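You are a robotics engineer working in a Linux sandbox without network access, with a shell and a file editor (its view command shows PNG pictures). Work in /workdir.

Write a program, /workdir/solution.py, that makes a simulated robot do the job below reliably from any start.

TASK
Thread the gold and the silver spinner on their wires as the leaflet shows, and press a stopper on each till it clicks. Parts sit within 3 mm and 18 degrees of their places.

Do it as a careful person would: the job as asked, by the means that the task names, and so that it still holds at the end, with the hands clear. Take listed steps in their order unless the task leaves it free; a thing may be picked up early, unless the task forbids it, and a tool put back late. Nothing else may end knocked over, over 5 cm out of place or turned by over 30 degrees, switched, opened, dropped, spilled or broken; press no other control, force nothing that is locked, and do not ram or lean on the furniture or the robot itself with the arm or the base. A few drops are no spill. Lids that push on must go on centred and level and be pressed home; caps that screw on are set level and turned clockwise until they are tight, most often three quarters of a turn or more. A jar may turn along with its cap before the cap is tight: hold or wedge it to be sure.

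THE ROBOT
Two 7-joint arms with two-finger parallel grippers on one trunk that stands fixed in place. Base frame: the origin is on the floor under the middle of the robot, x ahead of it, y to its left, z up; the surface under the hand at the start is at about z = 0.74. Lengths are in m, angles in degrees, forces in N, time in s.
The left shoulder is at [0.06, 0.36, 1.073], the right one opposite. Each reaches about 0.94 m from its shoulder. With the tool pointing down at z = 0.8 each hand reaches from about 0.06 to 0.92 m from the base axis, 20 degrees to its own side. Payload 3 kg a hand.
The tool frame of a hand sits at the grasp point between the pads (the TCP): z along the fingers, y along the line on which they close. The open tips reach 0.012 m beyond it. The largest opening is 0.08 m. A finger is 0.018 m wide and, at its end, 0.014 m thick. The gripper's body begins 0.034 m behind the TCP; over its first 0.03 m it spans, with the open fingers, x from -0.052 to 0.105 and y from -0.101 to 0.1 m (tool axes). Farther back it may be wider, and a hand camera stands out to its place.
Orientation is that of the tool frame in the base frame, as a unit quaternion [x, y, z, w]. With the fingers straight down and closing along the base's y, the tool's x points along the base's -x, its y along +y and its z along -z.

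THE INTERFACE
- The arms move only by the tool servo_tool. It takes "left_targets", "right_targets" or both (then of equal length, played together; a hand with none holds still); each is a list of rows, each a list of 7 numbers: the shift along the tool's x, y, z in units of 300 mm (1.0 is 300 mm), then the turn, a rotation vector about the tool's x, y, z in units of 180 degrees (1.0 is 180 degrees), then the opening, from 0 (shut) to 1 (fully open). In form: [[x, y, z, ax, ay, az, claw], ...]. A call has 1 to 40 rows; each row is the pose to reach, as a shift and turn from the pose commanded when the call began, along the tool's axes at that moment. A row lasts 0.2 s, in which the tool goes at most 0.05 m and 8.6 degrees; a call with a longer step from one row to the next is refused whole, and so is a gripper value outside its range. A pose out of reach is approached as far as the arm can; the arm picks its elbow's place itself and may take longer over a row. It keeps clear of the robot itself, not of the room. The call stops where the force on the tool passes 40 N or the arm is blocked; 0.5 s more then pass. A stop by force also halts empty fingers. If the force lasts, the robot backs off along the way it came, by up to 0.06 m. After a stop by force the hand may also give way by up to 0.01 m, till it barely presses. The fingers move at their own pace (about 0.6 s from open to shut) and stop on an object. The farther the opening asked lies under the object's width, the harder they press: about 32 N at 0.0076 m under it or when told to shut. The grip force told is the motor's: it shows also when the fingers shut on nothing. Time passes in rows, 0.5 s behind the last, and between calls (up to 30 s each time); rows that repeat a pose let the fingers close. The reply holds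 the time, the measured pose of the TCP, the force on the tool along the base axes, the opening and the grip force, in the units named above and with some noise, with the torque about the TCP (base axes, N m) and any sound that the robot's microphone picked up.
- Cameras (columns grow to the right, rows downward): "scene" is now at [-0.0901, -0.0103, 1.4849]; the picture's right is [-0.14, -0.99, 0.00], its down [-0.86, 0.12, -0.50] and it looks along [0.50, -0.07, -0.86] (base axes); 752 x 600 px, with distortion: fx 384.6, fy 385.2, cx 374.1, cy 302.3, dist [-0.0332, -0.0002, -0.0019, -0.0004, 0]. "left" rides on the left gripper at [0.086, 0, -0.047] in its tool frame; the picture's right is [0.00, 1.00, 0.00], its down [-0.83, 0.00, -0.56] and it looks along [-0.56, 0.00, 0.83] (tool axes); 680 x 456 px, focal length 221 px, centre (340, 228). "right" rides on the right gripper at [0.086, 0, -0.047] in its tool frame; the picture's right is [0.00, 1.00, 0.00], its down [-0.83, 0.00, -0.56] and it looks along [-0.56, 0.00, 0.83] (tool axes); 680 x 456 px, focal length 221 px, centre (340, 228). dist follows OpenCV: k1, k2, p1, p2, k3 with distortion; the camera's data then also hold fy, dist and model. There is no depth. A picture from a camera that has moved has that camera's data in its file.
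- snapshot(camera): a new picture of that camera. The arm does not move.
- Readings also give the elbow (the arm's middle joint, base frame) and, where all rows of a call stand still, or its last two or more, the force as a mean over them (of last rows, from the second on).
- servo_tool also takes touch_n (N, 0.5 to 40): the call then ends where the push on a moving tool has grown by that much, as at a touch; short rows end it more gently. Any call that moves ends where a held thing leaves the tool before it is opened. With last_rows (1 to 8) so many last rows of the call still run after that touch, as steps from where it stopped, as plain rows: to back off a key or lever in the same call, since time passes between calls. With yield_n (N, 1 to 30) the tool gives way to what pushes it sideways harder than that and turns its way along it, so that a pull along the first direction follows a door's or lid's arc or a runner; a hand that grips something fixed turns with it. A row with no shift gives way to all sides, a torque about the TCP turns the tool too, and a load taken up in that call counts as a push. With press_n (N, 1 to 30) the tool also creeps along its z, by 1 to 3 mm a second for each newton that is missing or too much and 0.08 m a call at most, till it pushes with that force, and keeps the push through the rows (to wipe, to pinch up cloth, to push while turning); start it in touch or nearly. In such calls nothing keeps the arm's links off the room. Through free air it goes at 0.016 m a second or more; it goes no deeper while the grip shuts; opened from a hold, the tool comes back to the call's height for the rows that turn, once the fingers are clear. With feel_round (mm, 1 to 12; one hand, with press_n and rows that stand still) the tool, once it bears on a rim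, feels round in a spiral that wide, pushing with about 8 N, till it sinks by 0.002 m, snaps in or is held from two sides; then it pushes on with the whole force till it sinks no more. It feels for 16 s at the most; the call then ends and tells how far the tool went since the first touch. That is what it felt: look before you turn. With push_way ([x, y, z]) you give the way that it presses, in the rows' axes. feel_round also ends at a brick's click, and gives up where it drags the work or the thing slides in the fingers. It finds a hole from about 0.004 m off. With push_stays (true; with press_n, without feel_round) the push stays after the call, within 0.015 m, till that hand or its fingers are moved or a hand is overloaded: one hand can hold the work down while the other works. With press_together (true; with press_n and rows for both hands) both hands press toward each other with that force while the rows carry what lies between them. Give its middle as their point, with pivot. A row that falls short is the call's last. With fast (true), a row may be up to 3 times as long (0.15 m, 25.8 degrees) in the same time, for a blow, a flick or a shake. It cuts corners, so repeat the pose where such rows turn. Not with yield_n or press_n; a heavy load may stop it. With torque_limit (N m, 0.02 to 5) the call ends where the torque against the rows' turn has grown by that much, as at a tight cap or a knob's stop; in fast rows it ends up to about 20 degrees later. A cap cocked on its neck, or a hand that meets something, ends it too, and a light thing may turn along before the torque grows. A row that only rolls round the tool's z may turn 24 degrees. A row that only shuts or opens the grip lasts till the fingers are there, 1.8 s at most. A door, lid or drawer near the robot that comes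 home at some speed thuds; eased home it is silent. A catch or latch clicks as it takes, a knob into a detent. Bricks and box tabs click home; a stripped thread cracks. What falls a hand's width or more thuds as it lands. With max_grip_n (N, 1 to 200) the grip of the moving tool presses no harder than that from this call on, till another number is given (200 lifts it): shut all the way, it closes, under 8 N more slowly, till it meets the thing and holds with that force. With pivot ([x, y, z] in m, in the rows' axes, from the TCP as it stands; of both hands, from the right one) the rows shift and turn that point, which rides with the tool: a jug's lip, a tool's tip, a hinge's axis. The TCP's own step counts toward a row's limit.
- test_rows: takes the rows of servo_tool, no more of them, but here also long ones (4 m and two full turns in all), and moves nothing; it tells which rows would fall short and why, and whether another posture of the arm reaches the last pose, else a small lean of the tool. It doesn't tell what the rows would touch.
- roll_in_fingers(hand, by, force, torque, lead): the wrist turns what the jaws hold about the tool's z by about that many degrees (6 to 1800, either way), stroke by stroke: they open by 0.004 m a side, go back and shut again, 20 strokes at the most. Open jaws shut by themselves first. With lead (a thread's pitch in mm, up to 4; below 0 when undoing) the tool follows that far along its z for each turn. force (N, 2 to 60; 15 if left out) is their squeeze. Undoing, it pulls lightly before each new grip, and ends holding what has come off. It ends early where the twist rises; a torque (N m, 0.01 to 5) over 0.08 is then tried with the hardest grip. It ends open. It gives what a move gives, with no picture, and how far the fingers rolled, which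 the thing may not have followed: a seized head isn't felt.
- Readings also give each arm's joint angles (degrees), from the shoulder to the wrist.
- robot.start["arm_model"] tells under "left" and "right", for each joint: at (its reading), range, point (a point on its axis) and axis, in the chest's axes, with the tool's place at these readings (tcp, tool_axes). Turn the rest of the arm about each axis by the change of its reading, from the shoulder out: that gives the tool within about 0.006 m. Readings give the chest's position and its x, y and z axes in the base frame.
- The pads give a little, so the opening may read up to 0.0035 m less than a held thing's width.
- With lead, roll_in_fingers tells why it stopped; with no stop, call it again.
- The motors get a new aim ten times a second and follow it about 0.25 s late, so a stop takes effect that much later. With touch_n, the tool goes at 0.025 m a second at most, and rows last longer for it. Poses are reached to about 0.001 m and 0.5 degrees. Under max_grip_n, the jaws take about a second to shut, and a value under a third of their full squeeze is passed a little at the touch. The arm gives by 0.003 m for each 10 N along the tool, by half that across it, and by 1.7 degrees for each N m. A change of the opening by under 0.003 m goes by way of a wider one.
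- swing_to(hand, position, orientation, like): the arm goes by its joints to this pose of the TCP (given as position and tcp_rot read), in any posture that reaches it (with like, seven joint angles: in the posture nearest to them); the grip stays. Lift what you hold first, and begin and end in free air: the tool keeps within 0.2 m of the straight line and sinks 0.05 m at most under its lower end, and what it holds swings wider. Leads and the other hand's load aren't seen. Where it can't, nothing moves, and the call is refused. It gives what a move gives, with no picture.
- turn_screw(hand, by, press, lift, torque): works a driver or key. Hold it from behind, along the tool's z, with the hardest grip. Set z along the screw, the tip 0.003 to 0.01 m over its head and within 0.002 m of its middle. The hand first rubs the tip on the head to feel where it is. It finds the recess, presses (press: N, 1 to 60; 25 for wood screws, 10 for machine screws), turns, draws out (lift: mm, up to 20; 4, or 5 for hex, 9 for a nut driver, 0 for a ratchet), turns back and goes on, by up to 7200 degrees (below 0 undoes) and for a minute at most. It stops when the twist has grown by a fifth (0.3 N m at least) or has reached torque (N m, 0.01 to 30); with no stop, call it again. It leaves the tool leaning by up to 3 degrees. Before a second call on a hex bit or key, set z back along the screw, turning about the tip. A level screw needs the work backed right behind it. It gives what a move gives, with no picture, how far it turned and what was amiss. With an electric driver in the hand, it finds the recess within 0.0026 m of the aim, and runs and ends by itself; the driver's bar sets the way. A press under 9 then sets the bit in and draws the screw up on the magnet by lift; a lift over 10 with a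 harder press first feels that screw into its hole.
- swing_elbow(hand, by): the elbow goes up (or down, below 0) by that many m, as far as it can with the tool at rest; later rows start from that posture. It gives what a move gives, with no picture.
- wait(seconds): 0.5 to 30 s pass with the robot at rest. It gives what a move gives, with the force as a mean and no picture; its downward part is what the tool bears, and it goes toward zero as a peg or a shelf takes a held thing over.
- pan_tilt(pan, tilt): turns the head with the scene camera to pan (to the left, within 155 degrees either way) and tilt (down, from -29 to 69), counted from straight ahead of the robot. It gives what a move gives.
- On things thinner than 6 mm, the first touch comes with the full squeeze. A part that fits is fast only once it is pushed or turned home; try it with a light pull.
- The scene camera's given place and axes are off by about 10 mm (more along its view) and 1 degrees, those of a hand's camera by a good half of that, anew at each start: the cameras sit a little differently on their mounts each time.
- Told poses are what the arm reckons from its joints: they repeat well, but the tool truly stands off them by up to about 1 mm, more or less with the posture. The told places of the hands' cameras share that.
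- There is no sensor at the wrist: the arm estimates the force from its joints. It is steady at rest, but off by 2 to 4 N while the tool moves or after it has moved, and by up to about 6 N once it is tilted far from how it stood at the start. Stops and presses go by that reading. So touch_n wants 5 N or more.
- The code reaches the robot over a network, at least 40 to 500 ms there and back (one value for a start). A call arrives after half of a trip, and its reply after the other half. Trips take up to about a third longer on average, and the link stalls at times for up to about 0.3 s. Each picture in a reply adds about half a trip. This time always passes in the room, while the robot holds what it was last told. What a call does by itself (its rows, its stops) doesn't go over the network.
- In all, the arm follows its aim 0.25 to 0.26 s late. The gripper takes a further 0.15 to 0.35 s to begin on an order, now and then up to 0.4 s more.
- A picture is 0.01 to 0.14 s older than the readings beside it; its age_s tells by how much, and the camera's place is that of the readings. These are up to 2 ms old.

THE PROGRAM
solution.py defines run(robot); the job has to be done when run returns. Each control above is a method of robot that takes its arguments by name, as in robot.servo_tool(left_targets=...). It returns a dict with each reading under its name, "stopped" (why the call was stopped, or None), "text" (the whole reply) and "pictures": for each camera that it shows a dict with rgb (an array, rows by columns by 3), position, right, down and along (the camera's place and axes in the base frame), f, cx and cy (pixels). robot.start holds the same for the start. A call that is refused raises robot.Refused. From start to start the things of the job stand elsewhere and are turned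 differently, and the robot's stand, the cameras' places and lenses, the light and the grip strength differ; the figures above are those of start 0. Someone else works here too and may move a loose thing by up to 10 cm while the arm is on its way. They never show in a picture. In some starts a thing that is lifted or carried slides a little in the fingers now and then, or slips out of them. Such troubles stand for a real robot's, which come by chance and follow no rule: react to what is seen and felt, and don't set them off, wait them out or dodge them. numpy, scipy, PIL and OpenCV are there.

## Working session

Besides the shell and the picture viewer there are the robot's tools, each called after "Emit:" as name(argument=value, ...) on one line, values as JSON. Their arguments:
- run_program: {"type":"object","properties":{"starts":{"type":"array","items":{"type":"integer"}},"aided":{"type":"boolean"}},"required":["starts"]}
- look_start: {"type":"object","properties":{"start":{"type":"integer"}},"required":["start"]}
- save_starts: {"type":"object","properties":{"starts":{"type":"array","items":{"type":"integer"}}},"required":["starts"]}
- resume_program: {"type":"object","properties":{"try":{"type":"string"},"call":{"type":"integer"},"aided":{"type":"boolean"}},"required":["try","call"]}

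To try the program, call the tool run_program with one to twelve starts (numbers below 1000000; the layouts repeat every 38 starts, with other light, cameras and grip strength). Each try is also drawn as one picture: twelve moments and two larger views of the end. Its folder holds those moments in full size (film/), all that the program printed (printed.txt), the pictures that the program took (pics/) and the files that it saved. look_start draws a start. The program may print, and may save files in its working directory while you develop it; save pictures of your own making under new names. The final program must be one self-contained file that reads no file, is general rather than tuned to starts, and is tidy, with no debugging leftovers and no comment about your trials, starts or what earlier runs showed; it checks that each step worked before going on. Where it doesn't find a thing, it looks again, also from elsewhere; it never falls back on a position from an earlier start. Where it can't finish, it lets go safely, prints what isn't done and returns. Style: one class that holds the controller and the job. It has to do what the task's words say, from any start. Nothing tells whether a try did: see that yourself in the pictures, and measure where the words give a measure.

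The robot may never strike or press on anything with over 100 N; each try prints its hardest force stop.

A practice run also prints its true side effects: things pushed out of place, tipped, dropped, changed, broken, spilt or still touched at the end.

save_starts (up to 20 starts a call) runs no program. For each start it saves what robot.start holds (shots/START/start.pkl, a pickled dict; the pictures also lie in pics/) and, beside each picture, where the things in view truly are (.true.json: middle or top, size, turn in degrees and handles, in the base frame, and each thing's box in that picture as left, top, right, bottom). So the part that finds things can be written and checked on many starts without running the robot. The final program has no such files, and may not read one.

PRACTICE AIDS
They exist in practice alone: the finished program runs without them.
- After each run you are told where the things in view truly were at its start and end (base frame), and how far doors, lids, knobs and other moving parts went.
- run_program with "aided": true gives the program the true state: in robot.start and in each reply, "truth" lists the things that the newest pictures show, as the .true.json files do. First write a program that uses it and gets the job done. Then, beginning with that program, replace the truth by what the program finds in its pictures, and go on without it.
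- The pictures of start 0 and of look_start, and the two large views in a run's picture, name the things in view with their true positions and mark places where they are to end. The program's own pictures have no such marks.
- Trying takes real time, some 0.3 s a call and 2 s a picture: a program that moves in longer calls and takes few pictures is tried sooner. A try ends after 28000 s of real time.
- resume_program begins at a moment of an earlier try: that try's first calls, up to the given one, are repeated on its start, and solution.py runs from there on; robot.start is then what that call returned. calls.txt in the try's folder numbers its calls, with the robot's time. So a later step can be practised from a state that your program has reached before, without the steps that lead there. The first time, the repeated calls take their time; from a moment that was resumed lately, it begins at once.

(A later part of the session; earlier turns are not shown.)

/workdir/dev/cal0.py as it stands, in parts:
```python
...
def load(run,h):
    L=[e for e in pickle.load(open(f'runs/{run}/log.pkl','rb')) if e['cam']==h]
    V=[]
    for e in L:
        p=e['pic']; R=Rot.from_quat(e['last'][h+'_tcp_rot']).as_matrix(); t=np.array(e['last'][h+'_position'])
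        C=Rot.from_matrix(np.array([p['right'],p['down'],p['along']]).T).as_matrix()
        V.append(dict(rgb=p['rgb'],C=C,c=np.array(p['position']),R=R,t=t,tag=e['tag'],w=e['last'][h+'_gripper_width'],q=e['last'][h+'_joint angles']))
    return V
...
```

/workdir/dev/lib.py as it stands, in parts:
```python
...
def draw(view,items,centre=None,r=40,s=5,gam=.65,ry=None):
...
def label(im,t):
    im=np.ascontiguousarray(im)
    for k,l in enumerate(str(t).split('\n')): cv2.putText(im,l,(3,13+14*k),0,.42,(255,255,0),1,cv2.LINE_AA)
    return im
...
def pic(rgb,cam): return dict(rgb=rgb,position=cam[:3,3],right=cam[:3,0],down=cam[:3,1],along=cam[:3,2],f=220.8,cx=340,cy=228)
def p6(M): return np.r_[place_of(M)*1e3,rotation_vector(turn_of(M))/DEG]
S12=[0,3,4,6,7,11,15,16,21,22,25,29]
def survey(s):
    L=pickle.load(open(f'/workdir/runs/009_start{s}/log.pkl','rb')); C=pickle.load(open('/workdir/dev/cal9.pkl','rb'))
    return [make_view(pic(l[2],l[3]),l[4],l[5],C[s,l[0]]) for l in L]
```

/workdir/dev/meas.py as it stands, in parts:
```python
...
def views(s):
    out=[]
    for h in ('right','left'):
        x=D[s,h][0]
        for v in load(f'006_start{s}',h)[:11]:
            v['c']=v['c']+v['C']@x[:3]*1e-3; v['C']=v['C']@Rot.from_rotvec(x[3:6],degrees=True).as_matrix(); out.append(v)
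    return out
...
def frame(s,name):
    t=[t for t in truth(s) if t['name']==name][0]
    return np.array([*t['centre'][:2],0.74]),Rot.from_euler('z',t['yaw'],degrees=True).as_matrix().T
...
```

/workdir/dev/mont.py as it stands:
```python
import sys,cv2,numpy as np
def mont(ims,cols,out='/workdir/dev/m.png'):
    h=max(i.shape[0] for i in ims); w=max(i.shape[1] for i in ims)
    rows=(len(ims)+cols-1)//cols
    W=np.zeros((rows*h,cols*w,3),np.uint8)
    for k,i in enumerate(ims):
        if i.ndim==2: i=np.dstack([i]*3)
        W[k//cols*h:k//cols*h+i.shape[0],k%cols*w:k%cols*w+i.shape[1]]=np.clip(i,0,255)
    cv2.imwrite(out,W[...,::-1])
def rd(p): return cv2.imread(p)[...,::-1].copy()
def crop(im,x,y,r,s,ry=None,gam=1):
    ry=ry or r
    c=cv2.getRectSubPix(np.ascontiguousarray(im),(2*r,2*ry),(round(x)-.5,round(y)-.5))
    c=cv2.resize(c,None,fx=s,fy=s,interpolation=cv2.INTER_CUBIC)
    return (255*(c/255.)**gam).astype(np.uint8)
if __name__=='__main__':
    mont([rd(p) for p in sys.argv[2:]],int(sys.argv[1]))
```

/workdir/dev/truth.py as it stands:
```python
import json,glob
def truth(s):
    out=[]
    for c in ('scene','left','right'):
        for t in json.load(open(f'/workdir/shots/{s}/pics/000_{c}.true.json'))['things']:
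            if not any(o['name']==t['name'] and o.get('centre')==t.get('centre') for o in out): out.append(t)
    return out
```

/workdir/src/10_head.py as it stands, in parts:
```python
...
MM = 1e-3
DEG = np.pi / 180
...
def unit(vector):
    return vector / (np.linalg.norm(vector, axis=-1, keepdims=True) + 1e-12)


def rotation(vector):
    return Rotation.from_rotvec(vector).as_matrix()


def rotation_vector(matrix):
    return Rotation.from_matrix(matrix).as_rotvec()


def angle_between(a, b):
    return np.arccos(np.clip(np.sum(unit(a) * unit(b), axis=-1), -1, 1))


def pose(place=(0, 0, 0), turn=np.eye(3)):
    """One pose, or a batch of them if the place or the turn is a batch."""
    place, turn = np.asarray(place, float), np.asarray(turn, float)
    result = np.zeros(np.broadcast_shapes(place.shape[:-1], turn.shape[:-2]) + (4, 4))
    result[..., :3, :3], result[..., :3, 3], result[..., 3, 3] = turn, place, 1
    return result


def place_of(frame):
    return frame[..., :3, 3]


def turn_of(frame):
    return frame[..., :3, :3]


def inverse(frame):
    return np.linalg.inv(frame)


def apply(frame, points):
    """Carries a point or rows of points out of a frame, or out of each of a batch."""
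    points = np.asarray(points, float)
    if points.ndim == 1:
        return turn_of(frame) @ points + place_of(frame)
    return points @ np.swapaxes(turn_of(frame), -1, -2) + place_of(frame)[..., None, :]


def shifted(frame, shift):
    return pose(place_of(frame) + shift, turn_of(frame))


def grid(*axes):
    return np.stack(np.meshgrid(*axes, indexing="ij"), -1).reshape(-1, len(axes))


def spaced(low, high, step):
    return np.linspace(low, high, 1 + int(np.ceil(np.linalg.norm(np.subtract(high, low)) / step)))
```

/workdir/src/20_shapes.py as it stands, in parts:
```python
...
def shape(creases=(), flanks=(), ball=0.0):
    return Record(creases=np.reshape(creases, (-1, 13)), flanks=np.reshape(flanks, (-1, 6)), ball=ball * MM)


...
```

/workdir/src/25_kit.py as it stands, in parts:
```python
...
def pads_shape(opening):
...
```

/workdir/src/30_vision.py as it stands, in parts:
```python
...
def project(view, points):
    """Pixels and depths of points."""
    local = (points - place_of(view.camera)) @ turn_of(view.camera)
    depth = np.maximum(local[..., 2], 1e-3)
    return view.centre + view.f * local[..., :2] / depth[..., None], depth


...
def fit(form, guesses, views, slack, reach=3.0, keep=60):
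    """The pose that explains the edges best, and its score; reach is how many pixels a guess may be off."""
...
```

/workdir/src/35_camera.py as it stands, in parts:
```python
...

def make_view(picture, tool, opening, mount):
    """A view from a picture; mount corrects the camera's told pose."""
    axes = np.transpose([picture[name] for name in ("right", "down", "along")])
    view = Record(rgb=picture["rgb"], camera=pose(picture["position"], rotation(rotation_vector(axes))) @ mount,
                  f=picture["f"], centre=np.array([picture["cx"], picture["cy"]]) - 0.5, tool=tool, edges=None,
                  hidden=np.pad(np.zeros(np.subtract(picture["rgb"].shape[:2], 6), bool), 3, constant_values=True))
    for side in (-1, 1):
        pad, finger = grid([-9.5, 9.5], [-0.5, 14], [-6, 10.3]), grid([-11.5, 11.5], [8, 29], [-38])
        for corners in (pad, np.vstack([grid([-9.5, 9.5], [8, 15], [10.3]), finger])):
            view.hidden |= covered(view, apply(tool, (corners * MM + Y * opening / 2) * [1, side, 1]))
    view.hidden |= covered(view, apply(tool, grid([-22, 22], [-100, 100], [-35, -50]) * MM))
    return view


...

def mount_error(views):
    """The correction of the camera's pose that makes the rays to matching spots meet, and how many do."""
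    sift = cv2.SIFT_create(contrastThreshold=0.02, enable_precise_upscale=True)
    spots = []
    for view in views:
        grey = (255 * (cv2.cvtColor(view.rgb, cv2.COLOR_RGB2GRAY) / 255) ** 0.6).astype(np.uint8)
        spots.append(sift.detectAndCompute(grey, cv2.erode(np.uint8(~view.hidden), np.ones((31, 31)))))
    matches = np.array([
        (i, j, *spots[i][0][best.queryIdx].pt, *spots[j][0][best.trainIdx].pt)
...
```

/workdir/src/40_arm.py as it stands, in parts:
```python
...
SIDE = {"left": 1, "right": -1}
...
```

View /workdir/dev/m.png

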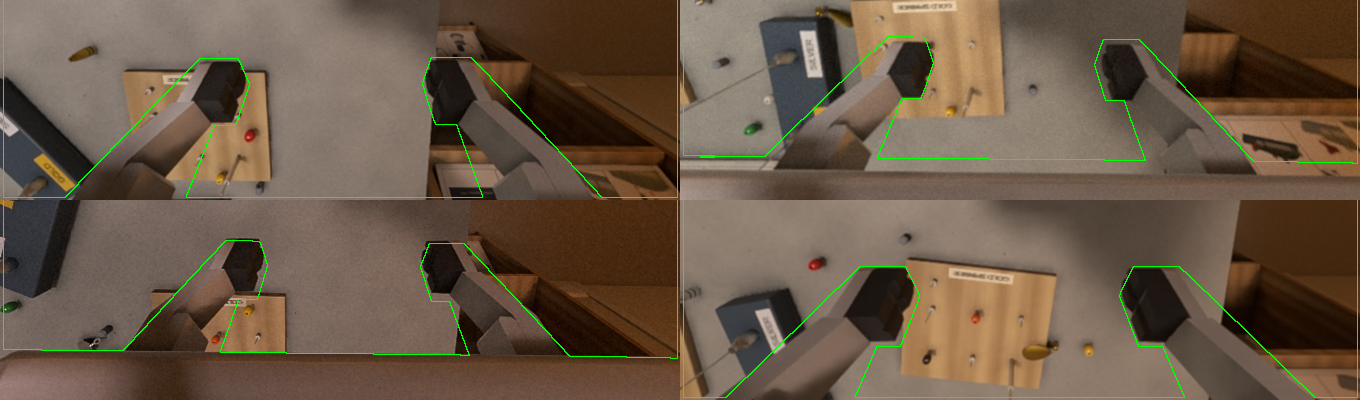

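```bash
cd /workdir && python - <<'E'
s=open('src/35_camera.py').read()
s=s.replace("grid([-9.5, 9.5], [-0.5, 14], [-6, 10.3]), grid([-11.5, 11.5], [8, 29], [-38])","grid([-9.5, 9.5], [-0.8, 14], [-6, 10.3]), grid([-11.5, 11.5], [12, 30], [-38])")
a=s.index('def mount_error')
s=s[:a]+'''def seen_tcp(views, opening):
    """Where the TCP is in the camera's axes, from the pads, which stay sharp in the mean of the views."""
    mean = Record(**{**vars(views[0]), "rgb": np.mean([view.rgb for view in views], axis=0),
                     "hidden": np.zeros_like(views[0].hidden), "edges": None})
    guesses = shifted(mean.tool, grid(*[spaced(-24, 24, 2)] * 3) * MM)
    pads, _ = fit(pads_shape(opening), guesses, [mean], [5 * MM] * 3 + [DEG] * 3, reach=4, keep=200)
    return apply(inverse(mean.camera), place_of(pads))


def matching_spots(views):
    """Pairs of views that show the same spot, and the two rays to it in the cameras' axes."""
    sift = cv2.SIFT_create(contrastThreshold=0.02, enable_precise_upscale=True)
    spots = []
    for view in views:
        grey = (255 * (cv2.cvtColor(view.rgb, cv2.COLOR_RGB2GRAY) / 255) ** 0.6).astype(np.uint8)
        spots.append(sift.detectAndCompute(grey, cv2.erode(np.uint8(~view.hidden), np.ones((15, 15)))))
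    matches = np.array([
        (i, j, *spots[i][0][best.queryIdx].pt, *spots[j][0][best.trainIdx].pt)
        for i, j in itertools.combinations(range(len(views)), 2) if min(len(spots[i][0]), len(spots[j][0])) > 2
        for best, second in cv2.BFMatcher().knnMatch(spots[i][1], spots[j][1], k=2)
        if best.distance < 0.75 * second.distance and spots[i][0][best.queryIdx].size < 8]).reshape(-1, 3, 2)
    matches = matches[np.abs(matches[:, 1] - matches[:, 2]).max(1) > 3]
    return matches[:, 0].astype(int), np.insert((matches[:, 1:] - views[0].centre) / views[0].f, 2, 1, axis=2)


def mount_error(views, opening):
    """The correction of a camera's pose that puts the pads where they show and makes rays to one spot meet."""
    pairs, rays = matching_spots(views)
    told = np.array([view.camera for view in views])
    tcp, seen = apply(inverse(told[0]), place_of(views[0].tool)), seen_tcp(views, opening)

    def correction(values):
        return pose(tcp + values[:3] * MM, rotation(values[3:] * DEG)) @ pose(-seen)

    def misses(values):
        cameras = (told @ correction(values))[pairs]
        sights = np.einsum("npij,npj->npi", turn_of(cameras), rays)
        planes = np.cross(np.diff(place_of(cameras), axis=1), sights[:, ::-1])
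        slopes = np.einsum("npji,npj->npi", turn_of(cameras), planes)[..., :2]
        return np.append(views[0].f * (sights * planes)[:, 0].sum(1) / np.linalg.norm(slopes, axis=(1, 2)),
                         values / [1, 1, 1, 4, 4, 4])

    values = np.zeros(6)
    for scale in (3, 1, 0.4):
        values = least_squares(misses, values, loss="cauchy", f_scale=scale).x
    print(values, np.sum(np.abs(misses(values)) < 1))
    return correction(values)


'''
open('src/35_camera.py','w').write(s)
E
cat > dev/cal9.py <<'E'
exec(open('/workdir/dev/lib.py').read())
C={}; O=pickle.load(open('dev/cal9.pkl','rb'))
for s in S12:
    L=pickle.load(open(f'runs/009_start{s}/log.pkl','rb'))
    for h in ('right','left'):
        t=time.time(); V=[make_view(pic(l[2],l[3]),l[4],l[5],np.eye(4)) for l in L if l[0]==h]
        M=mount_error(V,L[0][5]); C[s,h]=M; t=time.time()-t
        print('     ',s,h,p6(inverse(O[s,h])@M),'%.1fs'%t)
pickle.dump(C,open('dev/cal9b.pkl','wb'))
E
python dev/cal9.py | paste - -
```

```text
[-0.32 -1.28 -0.3   0.1   0.1   0.05] 248	      0 right [-0.12  0.01  0.11  0.01  0.02  0.01] 1.3s
[ 0.58  1.27  0.41  0.32  0.59 -0.27] 358	      0 left [ 0.04  0.08 -0.37 -0.01  0.01 -0.  ] 1.3s
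[-4.8   6.93 -9.9  -0.28  0.6   0.31] 192	      3 right [ 0.69  0.03 -1.31 -0.02 -0.08 -0.05] 1.4s
[ 0.14  0.49 -0.01 -0.25 -0.19 -1.19] 371	      3 left [-0.14 -0.29  0.17 -0.02  0.02 -0.01] 1.4s
[-1.35 -1.43  0.11  0.19  0.64 -0.09] 162	      4 right [ 0.35  0.52 -1.1   0.   -0.04 -0.02] 1.6s
[ 0.28 -0.12 -0.87 -0.05 -0.42  0.53] 391	      4 left [-0.1   0.08  0.    0.02  0.01  0.01] 1.8s
[0.02 0.41 1.04 0.31 0.38 0.74] 231	      6 right [-0.23 -0.01  0.07  0.    0.02 -0.01] 1.7s
[ 0.07 -1.65 -1.25  0.35  0.24 -0.18] 303	      6 left [ 0.02 -0.05  0.24 -0.   -0.01 -0.02] 1.4s
[-0.6  -1.02 -1.07 -0.22  0.02 -0.56] 373	      7 right [ 0.18  0.09 -0.1   0.01 -0.02 -0.03] 1.4s
[ 1.68  0.76 -0.39 -0.21  0.17 -0.78] 321	      7 left [-0.08 -0.06  0.1   0.    0.02  0.01] 1.4s
[-0.6  -0.72  0.06  0.03  0.43  0.24] 275	      11 right [ 0.14  0.35 -0.44  0.   -0.03 -0.02] 1.2s
[ 1.85  0.23 -0.08  0.17 -0.2   0.13] 319	      11 left [ 0.05  0.04  0.06  0.01 -0.01 -0.02] 1.2s
[-3.97  7.29 -5.69  0.68  0.31 -0.03] 249	      15 right [-4.78  6.52 -5.95  0.15  0.44 -0.14] 1.3s
[-0.68 -1.06 -1.1   0.01  0.07  0.97] 318	      15 left [-0.16 -0.28  0.26 -0.03  0.02 -0.  ] 1.3s
[-0.12 -0.11  1.62 -0.05  0.31  0.79] 199	      16 right [ 0.04 -0.15  0.16 -0.01 -0.02  0.01] 1.2s
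[ 0.05 -2.09 -0.76 -0.   -0.07 -0.58] 208	      16 left [-0.02  0.19 -0.23  0.05  0.01 -0.01] 1.3s
[ 1.54  0.13 -0.32 -0.5  -0.41 -0.17] 319	      21 right [-0.09 -0.16  0.2  -0.01  0.02 -0.01] 1.4s
[-0.79 -1.45 -1.39  0.64 -0.06  0.2 ] 266	      21 left [-0.01  0.09  0.01  0.02  0.01  0.01] 1.3s
[ 0.13  0.82 -0.    0.21  0.54  0.18] 243	      22 right [ 0.    0.21 -0.28  0.01 -0.02 -0.01] 1.3s
[-0.34 -2.31  0.12 -0.11 -0.19  0.03] 284	      22 left [-0.02  0.21 -0.15  0.01  0.01 -0.01] 1.5s
[ 0.42 -0.3   0.01 -0.16  0.42 -0.21] 255	      25 right [-0.12  0.26 -0.04  0.02  0.02 -0.01] 1.4s
[-0.76 -0.64 -0.48  0.57 -0.28  0.04] 355	      25 left [ 0.05 -0.02  0.11  0.   -0.01 -0.  ] 1.2s
[ 1.5   0.58  0.41  0.63  0.03 -0.21] 157	      29 right [ 0.06 -0.07 -0.11  0.   -0.01  0.01] 1.5s
[-0.67 -0.88 -0.85  0.35 -0.43 -0.05] 363	      29 left [-0.1  -0.01 -0.   -0.    0.02  0.  ] 1.5s
```

```bash
cd /workdir && cat > dev/pad9.py <<'E'
exec(open('/workdir/dev/lib.py').read())
ims=[]
for s,k in ((0,0),(3,0),(15,0),(22,8),(16,8),(11,8),(6,8),(21,8)):
    V=survey(s)[k:k+8]; f=pads_shape(.0799)
    mean = Record(**{**vars(V[0]), "rgb": np.mean([v.rgb for v in V], axis=0).astype('u1'),"hidden": np.zeros_like(V[0].hidden), "edges": None})
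    P,sc=fit(f,shifted(mean.tool,grid(*[spaced(-3,3,1)]*3)*MM),[mean],[3*MM]*3+[.3*DEG]*3,reach=2)
    print(s,k,p6(inverse(mean.tool)@P),'%.2f'%sc, np.std([p6(inverse(v.tool)@v.camera) for v in V],0))
    for sd in (-1,1): ims.append(label(draw(mean,[(f,P)],apply(P,[0,sd*.046,.002]),r=40,s=5),s))
mont(ims[:12],4)
E
python dev/pad9.py
```

```text
0 0 [ 1.29 -0.16  0.4   0.01  0.14 -0.05] 0.83 [0.26 0.53 0.3  0.09 0.1  0.13]
3 0 [-4.24  2.22 -3.84 -0.4   0.    0.22] 0.28 [0.4  0.61 0.38 0.06 0.09 0.08]
15 0 [-0.68  0.08 -0.52  0.02  0.16 -0.02] 0.82 [0.4  0.42 0.37 0.05 0.07 0.07]
22 8 [ 2.08 -0.41  1.54 -0.07  0.05  0.08] 0.85 [0.47 0.7  0.38 0.04 0.08 0.02]
16 8 [ 2.3  -0.01  0.65  0.03  0.05  0.04] 0.86 [0.42 0.58 0.44 0.05 0.08 0.06]
11 8 [-0.08  1.72 -0.25 -0.02  0.01  0.07] 0.86 [1.05 0.4  0.43 0.09 0.07 0.04]
6 8 [ 2.32 -0.02 -0.39 -0.02  0.12  0.11] 0.84 [0.49 0.7  0.44 0.03 0.09 0.12]
21 8 [ 2.2  -0.83 -0.39  0.04  0.04 -0.  ] 0.87 [1.03 0.46 0.31 0.06 0.05 0.06]
```

View /workdir/dev/m.png

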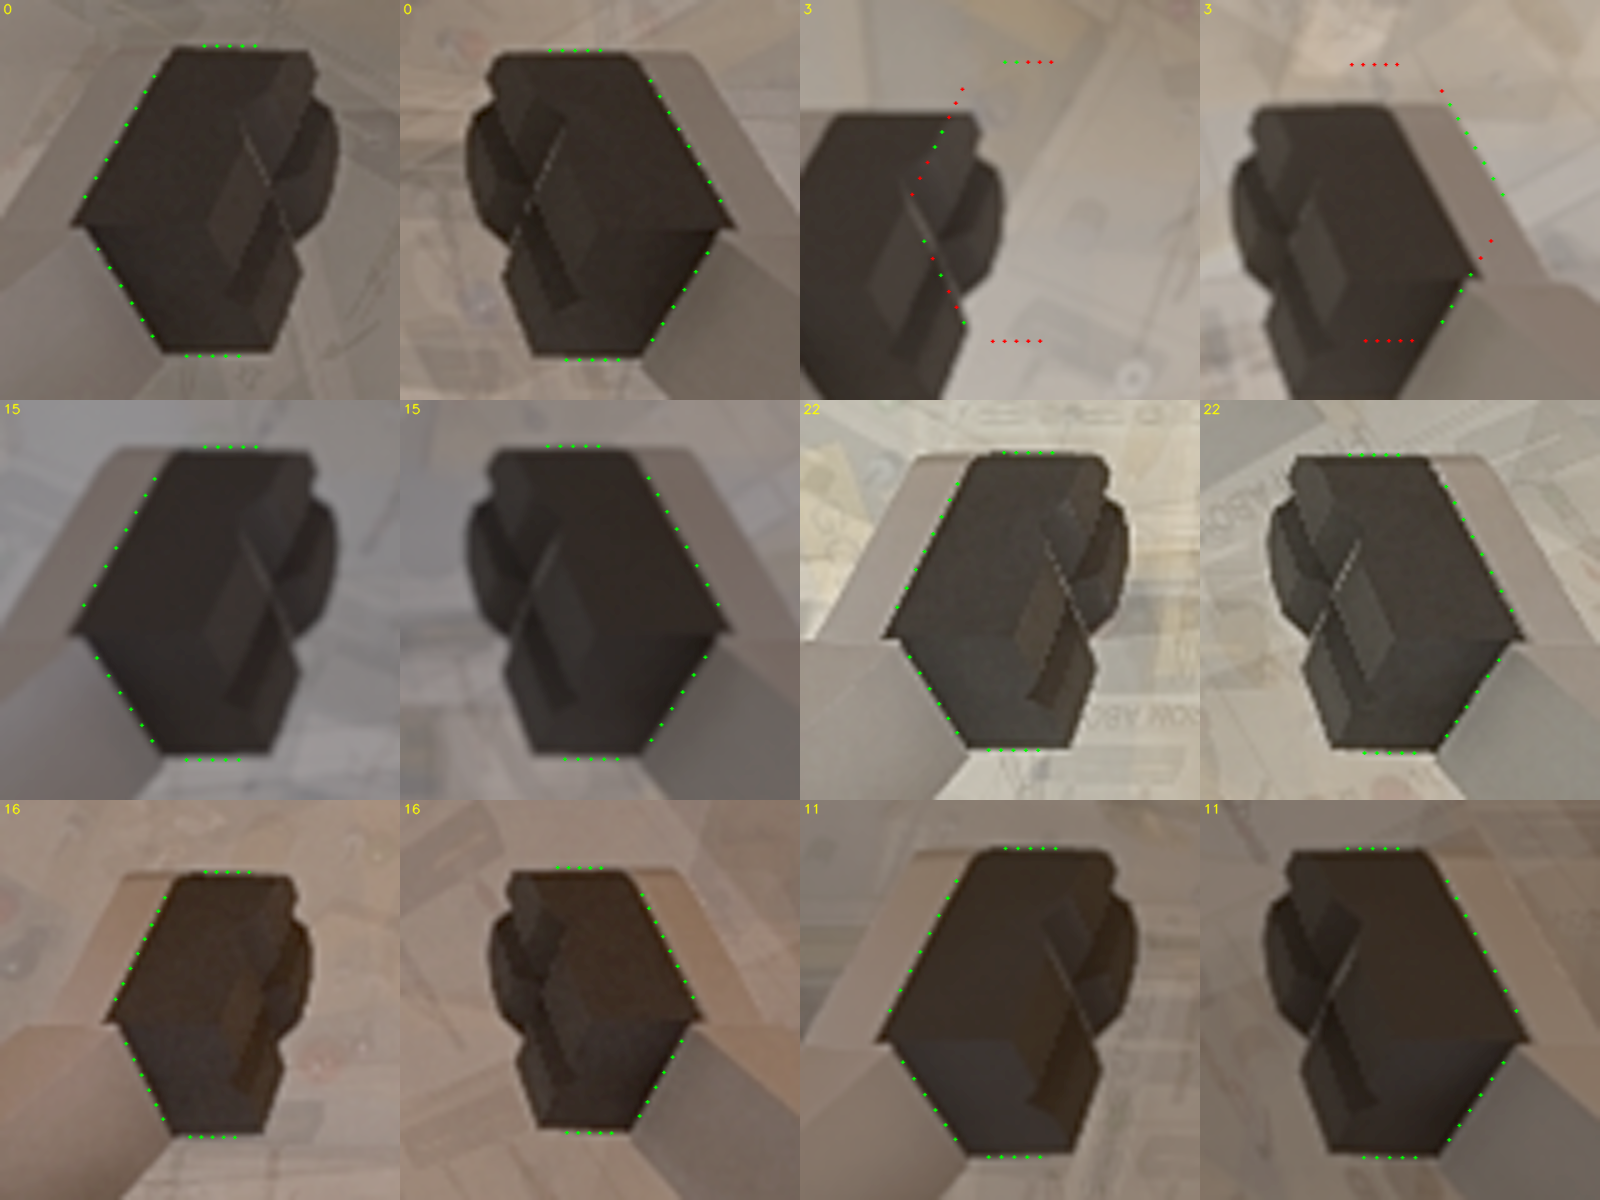

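```bash
cd /workdir && python - <<'E'
s=open('src/35_camera.py').read()
a=s.index('def make_view'); b=s.index('    for side in (-1, 1):')
s=s[:a]+'''def told_camera(picture):
    axes = np.transpose([picture[name] for name in ("right", "down", "along")])
    return pose(picture["position"], rotation(rotation_vector(axes)))


def make_view(picture, tool, mount, opening):
    """A view from a hand camera's picture; mount is the camera's pose in the tool frame."""
    view = Record(rgb=picture["rgb"], camera=tool @ mount, tool=tool, f=picture["f"], edges=None,
                  centre=np.array([picture["cx"], picture["cy"]]) - 0.5,
                  hidden=np.pad(np.zeros(np.subtract(picture["rgb"].shape[:2], 6), bool), 3, constant_values=True))
'''+s[b:]
a=s.index('def mount_error')
s=s[:a]+'''def true_mount(views, opening):
    """The camera's pose in the tool frame that puts the pads where they show and makes rays to one spot meet."""
    pairs, rays = matching_spots(views)
    tools, tcp = np.array([view.tool for view in views]), seen_tcp(views, opening)
    told = turn_of(inverse(views[0].tool) @ views[0].camera)

    def mount(twist):
        return pose(turn=told @ rotation(twist * DEG)) @ pose(-tcp)

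    def misses(twist):
        cameras = (tools @ mount(twist))[pairs]
        sights = np.einsum("npij,npj->npi", turn_of(cameras), rays)
        planes = np.cross(np.diff(place_of(cameras), axis=1), sights[:, ::-1])
        slopes = np.einsum("npji,npj->npi", turn_of(cameras), planes)[..., :2]
        return np.append(views[0].f * (sights * planes)[:, 0].sum(1) / np.linalg.norm(slopes, axis=(1, 2)), twist / 4)

    twist = np.zeros(3)
    for scale in (2, 0.8, 0.4):
        twist = least_squares(misses, twist, loss="cauchy", f_scale=scale).x
    print(twist, np.sum(np.abs(misses(twist)) < 1), np.sum(np.abs(misses(twist)) < .3),len(pairs))
    return mount(twist)


'''
open('src/35_camera.py','w').write(s)
s=open('dev/lib.py').read()
a=s.index('def survey')
s=s[:a]+'''def nominal(s,h):
    S=pickle.load(open(f'/workdir/shots/{s%38}/start.pkl','rb'))
    return inverse(pose(S[h+'_position'],Rotation.from_quat(S[h+'_tcp_rot']).as_matrix()))@told_camera(S['pictures'][h])
def survey(s):
    L=pickle.load(open(f'/workdir/runs/009_start{s}/log.pkl','rb')); C=pickle.load(open('/workdir/dev/cal9b.pkl','rb')); N={h:inverse(nominal(s,h)) for h in SIDE}
    return [make_view(pic(l[2],l[3]),l[3]@N[l[0]],C[s,l[0]],l[5]) for l in L]
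'''
open('dev/lib.py','w').write(s)
E
cat > dev/cal9.py <<'E'
exec(open('/workdir/dev/lib.py').read())
C={}; O=pickle.load(open('dev/cal9.pkl','rb'))
for s in S12:
    L=pickle.load(open(f'runs/009_start{s}/log.pkl','rb'))
    for h in ('right','left'):
        N=nominal(s,h); V=[make_view(pic(l[2],l[3]),l[3]@inverse(N),N,l[5]) for l in L if l[0]==h]
        M=true_mount(V,L[0][5]); C[s,h]=M
        print('     ',s,h,p6(inverse(N@O[s,h])@M),p6(N))
pickle.dump(C,open('dev/cal9b.pkl','wb'))
E
python dev/cal9.py | paste - -
```

```text
[ 0.17  0.09 -0.03] 246 136 909	      0 right [ 0.3   1.63  0.57  0.08  0.   -0.07] [ 86.9   -0.2  -46.9  -26.77 -26.81  87.03]
[ 0.19  0.68 -0.28] 346 219 925	      0 left [-0.54 -1.23 -0.96 -0.14  0.1  -0.01] [ 84.2    0.2  -47.6  -26.76 -26.76  87.03]
[-0.24  0.25  0.48] 232 129 892	      3 right [ 6.56 -7.29  8.68  0.01 -0.44  0.12] [ 86.7    0.15 -47.   -26.83 -26.85  87.13]
[-0.32 -0.14 -1.19] 360 248 956	      3 left [-0.44 -1.39  0.07 -0.08  0.08 -0.01] [ 84.1    0.3  -48.1  -26.85 -26.83  87.04]
[ 0.3   0.58 -0.12] 154 69 446	      4 right [ 1.84  2.53 -1.06  0.11 -0.09 -0.06] [ 86.9   -0.9  -46.9  -26.65 -26.84  87.08]
[-0.01 -0.37  0.52] 383 238 1043	      4 left [-0.67 -0.09  0.77  0.06  0.07  0.  ] [ 84.6    1.3  -48.   -26.69 -26.87  87.08]
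[0.26 0.27 0.74] 225 146 668	      6 right [ 0.43 -0.6  -0.57 -0.04 -0.08 -0.01] [ 84.7    0.   -47.1  -26.87 -26.82  87.05]
[ 0.48  0.19 -0.15] 290 168 840	      6 left [ 0.04  1.32  1.54  0.12 -0.06  0.01] [ 87.2   -0.13 -47.8  -26.82 -26.82  87.09]
[-0.09  0.06 -0.64] 371 174 1198	      7 right [ 0.58  1.35  1.07  0.14  0.03 -0.11] [ 86.5   -1.1  -47.   -26.85 -26.74  87.14]
[-0.33  0.34 -0.74] 310 158 935	      7 left [-2.02 -0.88  0.29 -0.11  0.19  0.05] [ 85.     1.9  -47.7  -26.83 -26.79  87.16]
[0.12 0.39 0.21] 259 134 830	      11 right [ 0.73  1.34  0.48  0.09 -0.07 -0.06] [ 86.7   -0.7  -46.8  -26.83 -26.8   86.95]
[ 0.2  -0.05  0.16] 332 178 792	      11 left [-1.37  0.13 -0.34  0.04  0.14  0.01] [ 84.9    1.3  -47.5  -26.85 -26.82  87.  ]
[ 0.46 -0.16  0.1 ] 306 194 954	      15 right [ 0.31 -0.68 -0.16 -0.07 -0.03 -0.01] [ 84.9   -0.3  -47.   -26.77 -26.79  87.04]
[0.11 0.   1.05] 314 153 831	      15 left [ 0.47  0.91  1.55  0.07 -0.05  0.07] [ 87.1    0.1  -47.8  -26.77 -26.74  87.05]
[-0.07  0.3   0.77] 198 128 608	      16 right [-0.07  0.18 -1.29 -0.03 -0.03 -0.02] [ 84.9    0.27 -47.2  -26.73 -26.78  87.09]
[ 0.16  0.05 -0.58] 199 102 616	      16 left [-0.32  2.12  0.4   0.21  0.13 -0.01] [ 86.6   -0.4  -47.8  -26.71 -26.72  87.01]
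[-0.5  -0.24 -0.17] 313 198 1008	      21 right [-1.55 -0.15  0.06 -0.01  0.19 -0.  ] [ 84.9    0.9  -46.9  -26.79 -26.76  87.05]
[ 0.73 -0.27  0.22] 258 139 527	      21 left [ 1.91  1.22  0.99  0.1  -0.2   0.03] [ 86.8   -1.53 -47.6  -26.8  -26.82  87.14]
[0.19 0.54 0.19] 241 139 803	      22 right [-0.06 -0.18 -0.15 -0.02 -0.02  0.  ] [ 84.9    0.2  -47.   -26.87 -26.82  87.07]
[-0.02 -0.26  0.06] 264 154 765	      22 left [ 0.43  2.24  0.58  0.1  -0.06  0.02] [ 87.4   -0.33 -48.   -26.85 -26.8   87.12]
[-0.13  0.42 -0.23] 254 169 713	      25 right [-0.13  0.65 -0.13  0.05  0.03 -0.02] [ 85.89   0.2  -46.53 -26.75 -26.87  87.12]
[ 0.62 -0.4   0.07] 353 208 818	      25 left [ 0.91  0.75  0.71  0.05 -0.13  0.03] [ 86.5   -0.83 -47.7  -26.75 -26.88  87.22]
[ 0.64  0.16 -0.19] 156 100 362	      29 right [-1.07  0.29 -0.44  0.01  0.12  0.02] [ 85.3    0.4  -47.1  -26.92 -26.78  87.  ]
[ 0.47 -0.56 -0.05] 358 213 1139	      29 left [ 0.75  0.76  1.34  0.12 -0.12 -0.  ] [ 87.1   -0.83 -47.93 -26.93 -26.88  86.96]
```

```bash
cd /workdir && python - <<'E'
exec(open('/workdir/dev/lib.py').read())
x=np.array([-0.16,6.05,2.35,0.18,0.03,0.02]); K=inverse(pose(x[:3]*1e-3,rotation(x[3:]*DEG)))
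for l in pickle.load(open('runs/008_start0/log.pkl','rb'))[::2]: print(l[0],place_of(l[3])*1e3,p6(inverse(l[3])@l[2]@K))
for s in (0,11,21):
  print(s)
  for l in pickle.load(open(f'runs/009_start{s}/log.pkl','rb'))[8*(s>0):]: print(l[0],place_of(l[4])*1e3,p6(inverse(l[4])@l[3]),'world diff',(place_of(l[3])-apply(l[4],[.086,0,-.047]))*1e3)
E
```

```text
a [792.8 -28.5 793.5] [ 86.61   0.43 -47.14 -26.72 -26.77  87.05]
gripped [757.5 -40.2 753.8] [ 86.81   0.37 -47.17 -26.79 -26.71  87.03]
hover [511.3 -49.2 907.1] [ 86.78   0.29 -46.76 -26.72 -26.79  86.94]
hover [509.8 -49.1 907.9] [ 87.04   0.09 -46.8  -26.78 -26.78  86.94]
hover [510.  -47.6 907.2] [ 86.75   0.51 -46.7  -26.72 -26.81  87.11]
hover [512.9 -48.3 907.7] [ 86.55   0.27 -47.1  -26.77 -26.81  87.06]
hover [511.1 -48.6 908. ] [ 86.64   0.34 -46.94 -26.7  -26.72  87.12]
deep [510.8 -48.6 865.3] [ 86.8   -0.06 -47.06 -26.87 -26.72  87.06]
done [510.8 -48.7 925.6] [ 86.45   0.14 -46.78 -26.6  -26.75  87.05]
b [ 753.1 -103.3  770.9] [ 86.42   0.16 -46.84 -26.78 -26.61  87.05]
up [ 753.9 -102.9  929.4] [ 86.8    0.35 -48.3  -26.81 -26.91  87.05]
press [510.  -49.3 896.1] [ 86.22   0.13 -47.04 -26.82 -26.71  87.11]
press [510.4 -49.1 887.9] [ 86.74   0.53 -46.77 -26.73 -26.79  87.09]
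press [510.2 -48.8 886.3] [ 86.53   0.8  -46.97 -26.68 -26.75  87.17]
done [510.4 -48.5 906.3] [ 86.55   0.38 -46.73 -26.69 -26.76  87.06]
body [650.  108.4 789.2] [ 85.63   0.98 -47.06 -26.74 -26.79  87.07]
body [649.9  38.8 770.3] [ 86.13   0.73 -46.92 -26.77 -26.69  87.23]
0
right [ 499.7 -200.4 1100.2] [ 86.44  -0.18 -47.14 -26.66 -26.63  87.  ] world diff [-0.41 -0.18  0.21]
right [ 519.5 -319.4  949.4] [ 86.42  -0.04 -46.3  -26.74 -26.96  87.  ] world diff [-0.68 -0.04 -0.45]
right [ 680.1 -329.1  931. ] [ 85.92   1.25 -46.91 -26.94 -26.65  87.23] world diff [-1.23  0.25 -0.12]
right [ 700.3 -299.9  929.3] [ 86.84   0.09 -46.83 -26.76 -26.78  86.96] world diff [-0.85 -0.06 -0.02]
right [ 679.5 -150.2  940.8] [ 86.17   0.83 -47.16 -26.88 -26.73  87.21] world diff [-0.82  0.25  0.13]
right [699.9 -80.6 930.7] [ 86.46   0.05 -46.53 -26.75 -26.73  86.99] world diff [-0.57  0.05 -0.33]
right [ 550.4 -119.7  940.3] [ 86.14  -0.46 -47.11 -26.65 -26.83  86.89] world diff [-0.44 -0.19  0.11]
right [ 500.4 -119.9  960. ] [ 86.36  -0.16 -46.51 -26.84 -26.74  87.24] world diff [-0.55 -0.16 -0.24]
left [ 499.4  200.1 1100.9] [ 84.25   0.56 -47.87 -26.73 -26.89  87.08] world diff [1.87 0.56 0.55]
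left [520.  319.7 950.6] [ 84.12   0.81 -47.65 -26.87 -26.75  87.07] world diff [ 1.98  0.8  -0.21]
left [681.2 330.5 929.8] [ 86.01   0.74 -47.77 -26.94 -26.71  87.02] world diff [ 0.79 -0.18  0.69]
left [698.8 299.6 930.6] [ 84.6    0.65 -47.61 -26.78 -26.81  87.24] world diff [1.57 0.38 0.37]
left [679.5 150.6 940.4] [ 85.28   1.07 -47.62 -26.85 -26.81  86.96] world diff [1.22 0.01 0.73]
left [699.9  80.3 929.6] [ 84.57   0.58 -47.97 -26.73 -26.89  87.15] world diff [1.63 0.57 0.57]
left [549.7 119.8 940.3] [ 84.92  -1.12 -47.87 -26.87 -26.74  87.33] world diff [1.55 0.13 0.87]
left [499.8 119.6 959.7] [ 84.69   0.16 -48.88 -26.79 -26.7   86.92] world diff [2.07 0.14 0.98]
11
left [ 498.7  201.4 1101.8] [ 84.96   1.82 -48.01 -26.92 -26.79  86.96] world diff [1.2  1.82 0.8 ]
left [520.5 321.  950.3] [ 84.06   1.36 -48.72 -26.63 -26.68  86.96] world diff [2.48 1.36 0.75]
left [681.2 328.7 929.4] [ 87.31   1.21 -47.33 -26.73 -26.84  87.  ] world diff [1.01 1.24 0.86]
left [699.6 300.1 929.3] [ 84.84   1.66 -47.97 -26.86 -26.9   87.02] world diff [1.57 1.42 0.75]
left [679.5 150.3 940.4] [ 86.24   1.71 -48.09 -26.8  -26.68  86.98] world diff [1.28 1.22 1.03]
left [699.7  80.6 930.2] [ 84.61   1.17 -47.75 -26.9  -26.81  87.04] world diff [1.53 1.17 0.37]
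left [550.7 119.9 939.6] [ 83.98   0.45 -47.56 -26.87 -26.76  87.07] world diff [0.95 1.84 0.57]
left [500.2 120.8 960.7] [ 85.33   1.28 -48.52 -26.81 -26.78  86.95] world diff [1.36 1.28 0.96]
21
left [ 500.8  199.1 1099.2] [ 87.37  -1.   -47.57 -26.83 -26.8   86.98] world diff [-1.25 -0.99  0.8 ]
left [518.5 321.1 950.3] [ 86.77  -1.16 -47.52 -26.94 -26.73  87.15] world diff [-0.46 -1.17  0.8 ]
left [679.3 329.8 930.5] [ 84.78  -0.94 -48.28 -26.83 -26.84  87.13] world diff [-0.65 -1.79  0.63]
left [700.3 299.8 929.4] [ 86.72  -1.55 -47.49 -26.92 -26.8   87.18] world diff [-0.87 -1.42  0.61]
left [678.7 151.  941.1] [ 84.75  -1.51 -47.61 -26.77 -26.73  87.06] world diff [-0.76 -1.72  0.82]
left [699.8  78.8 929.2] [ 86.63  -1.18 -47.8  -26.81 -26.73  87.09] world diff [-0.4  -1.18  0.93]
left [549.6 119.9 939.5] [ 87.7   -0.13 -47.84 -26.79 -26.87  87.03] world diff [-1.   -1.38  0.84]
left [500.  120.3 960.4] [ 86.91  -1.66 -47.15 -26.87 -26.86  87.07] world diff [-0.71 -1.66  0.58]
```

```bash
cd /workdir && python - <<'E'
s=open('dev/lib.py').read()
a=s.index('def nominal')
s=s[:a]+'''NOM=pose([.086,0,-.047],rotation(np.array([-26.79,-26.79,87.06])*DEG))
def survey(s,C=None):
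    L=pickle.load(open(f'/workdir/runs/009_start{s}/log.pkl','rb')); C=pickle.load(open('/workdir/dev/cal9b.pkl','rb')) if C is None else C
    off={h:np.mean([place_of(l[4])-place_of(l[3]@inverse(NOM)) for l in L if l[0]==h],0) for h in SIDE}
    return [make_view(pic(l[2],l[3]),shifted(l[3]@inverse(NOM),off[l[0]]),C.get((s,l[0]),NOM),l[5]) for l in L]
'''
open('dev/lib.py','w').write(s)
E
cat > dev/cal9.py <<'E'
exec(open('/workdir/dev/lib.py').read())
C={}; O=pickle.load(open('dev/cal9.pkl','rb'))
for s in S12:
    V=survey(s,{})
    for h,k in (('right',0),('left',8)):
        M=true_mount(V[k:k+8],.0799); C[s,h]=M
        print('     ',s,h,p6(inverse(NOM@O[s,h])@M))
pickle.dump(C,open('dev/cal9b.pkl','wb'))
E
python dev/cal9.py | paste - - - -
sed -i '/print(twist/d' src/35_camera.py
cat > dev/leaf0.py <<'E'
exec(open('/workdir/dev/lib.py').read())
def cloud(V):
    pairs,rays=matching_spots(V); C=np.array([v.camera for v in V])[pairs]
    d=unit(np.einsum('npij,npj->npi',turn_of(C),rays)); o=place_of(C)
    A=np.eye(3)-d[...,:,None]*d[...,None,:]; P=np.linalg.solve(A.sum(1)+1e-9*np.eye(3),(A@o[...,None]).sum(1))[...,0]
    e=np.linalg.norm((A@(P[:,None]-o)[...,None])[...,0],axis=-1).max(1)
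    return P[(e<.0006)&(angle_between(d[:,0],d[:,1])>.15)]
def rect(v,F,xs,ys):
    p=project(v,apply(F,grid(xs,ys,[0])))[0].reshape(len(xs),len(ys),2).astype('f4').transpose(1,0,2)
    return cv2.remap(v.rgb,np.ascontiguousarray(p),None,cv2.INTER_CUBIC)
if __name__=='__main__':
  rng=np.random.default_rng(0); out={}
  for s in S12:
    V=survey(s); P=cloud(V); P=P[(P[:,2]>.76)&(P[:,2]<1.1)&(P[:,0]>.78)&(P[:,0]<1.05)&(abs(P[:,1])<.4)]
    best=None
    for k in range(500):
        a,b,c=P[rng.choice(len(P),3,replace=False)]; n=unit(np.cross(b-a,c-a)); ok=abs((P-a)@n)<.002
        if abs(n[0])>.5 and (best is None or ok.sum()>best.sum()): best=ok
    Q=P[best]; c=Q.mean(0); n=np.linalg.svd(Q-c)[2][2]; n*=-np.sign(n[0])
    x=unit(np.cross(Z,n)); y=np.cross(n,x); o=c-y*(c[2]-.74)/y[2]; out[s]=pose(o,np.array([x,y,n]).T)
    print(s,len(Q),o*1e3,'lean %.1f yaw %.1f'%(np.arcsin(n[2])/DEG,np.arctan2(-n[1],-n[0])/DEG))
  pickle.dump(out,open('dev/leaf0.pkl','wb'))
  V=survey(0); mont([rect(V[k],out[0],np.arange(-300,300)*MM,np.arange(380,-30,-1)*MM) for k in (0,5,8,13,6,14)],3)
E
python dev/leaf0.py
```

```text
[0.14 0.09 0.  ] 249 168 904	      0 right [ 0.14  0.78  0.17  0.04  0.   -0.04]	[ 0.38  0.6  -0.26] 357 235 955	      0 left [-0.14  0.88 -0.57  0.04  0.01  0.01]
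[-0.28  0.22  0.48] 232 132 889	      3 right [ 6.63 -7.84  8.26 -0.03 -0.46  0.12]	[-0.17 -0.22 -1.21] 377 260 1035	      3 left [-0.06  1.11  0.08  0.06 -0.   -0.02]
[ 0.24  0.64 -0.12] 162 100 422	      4 right [ 0.69  1.57 -1.4   0.06 -0.04 -0.05]	[ 0.07 -0.55  0.58] 388 227 1080	      4 left [ 0.79  1.72  0.68  0.14 -0.12  0.06]
[0.4  0.3  0.75] 226 131 671	      6 right [ 0.44  0.9   0.06  0.1  -0.06 -0.  ]	[ 0.42  0.25 -0.17] 301 200 844	      6 left [-0.23  0.8   0.38  0.06 -0.   -0.01]
[-0.15  0.18 -0.59] 357 183 1156	      7 right [-0.64  0.84  0.84  0.08  0.14 -0.06]	[-0.13  0.15 -0.76] 322 195 945	      7 left [0.04 0.71 0.13 0.09 0.   0.02]
[0.07 0.44 0.24] 261 167 819	      11 right [ 0.14  0.64  0.25  0.04 -0.02 -0.02]	[ 0.27 -0.2   0.17] 337 208 807	      11 left [ 0.25  1.53 -0.26  0.11 -0.01  0.01]
[ 0.57 -0.1   0.1 ] 309 187 954	      15 right [-0.06  0.44  0.53  0.03  0.03 -0.01]	[ 0.05 -0.02  1.  ] 321 188 829	      15 left [ 0.63  0.39  0.48  0.01 -0.08  0.02]
[0.01 0.3  0.77] 194 115 609	      16 right [ 0.12  1.35 -0.69  0.06 -0.03 -0.02]	[ 0.17  0.07 -0.56] 195 109 614	      16 left [-0.66  2.02 -0.35  0.22  0.16  0.01]
[-0.41 -0.34 -0.17] 313 193 986	      21 right [-0.45  0.9   0.85  0.08  0.1  -0.01]	[ 0.76 -0.05  0.24] 251 168 571	      21 left [-0.08  1.05  0.19  0.14  0.01  0.04]
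[0.31 0.55 0.13] 246 126 833	      22 right [ 0.08  1.13  0.47  0.11 -0.01 -0.06]	[-0.04 -0.19  0.05] 273 168 761	      22 left [-0.06  1.76 -0.89  0.09  0.01  0.01]
[-0.12  0.43 -0.22] 255 174 713	      25 right [-0.12  0.56  0.37  0.06  0.03 -0.01]	[ 0.6  -0.23  0.04] 369 227 835	      25 left [-0.47  0.77 -0.09  0.03  0.04 -0.  ]
[ 0.74  0.11 -0.21] 154 112 364	      29 right [-0.45  1.33 -0.01  0.11  0.07 -0.  ]	[ 0.42 -0.43 -0.04] 365 245 1155	      29 left [-0.18  0.61  0.09  0.06  0.01  0.01]
0 204 [822.12 -43.04 740.  ] lean 30.1 yaw -0.7
3 152 [913.77  29.98 740.  ] lean 30.2 yaw 1.5
4 161 [867.76 -14.91 740.  ] lean 29.9 yaw 1.8
6 179 [853.06 -19.24 740.  ] lean 30.4 yaw -5.7
7 339 [ 802.   -110.57  740.  ] lean 29.9 yaw 0.1
11 189 [867.98 -65.26 740.  ] lean 30.0 yaw -0.8
15 137 [900.95 -56.34 740.  ] lean 30.9 yaw 6.9
16 48 [ 937.05 -114.43  740.  ] lean 30.0 yaw 6.8
21 224 [ 864.53 -102.92  740.  ] lean 30.2 yaw 0.3
22 153 [867.74  49.36 740.  ] lean 30.4 yaw 1.9
25 183 [935.82  63.55 740.  ] lean 29.4 yaw -0.4
29 149 [859.71  28.49 740.  ] lean 30.0 yaw -0.4
```

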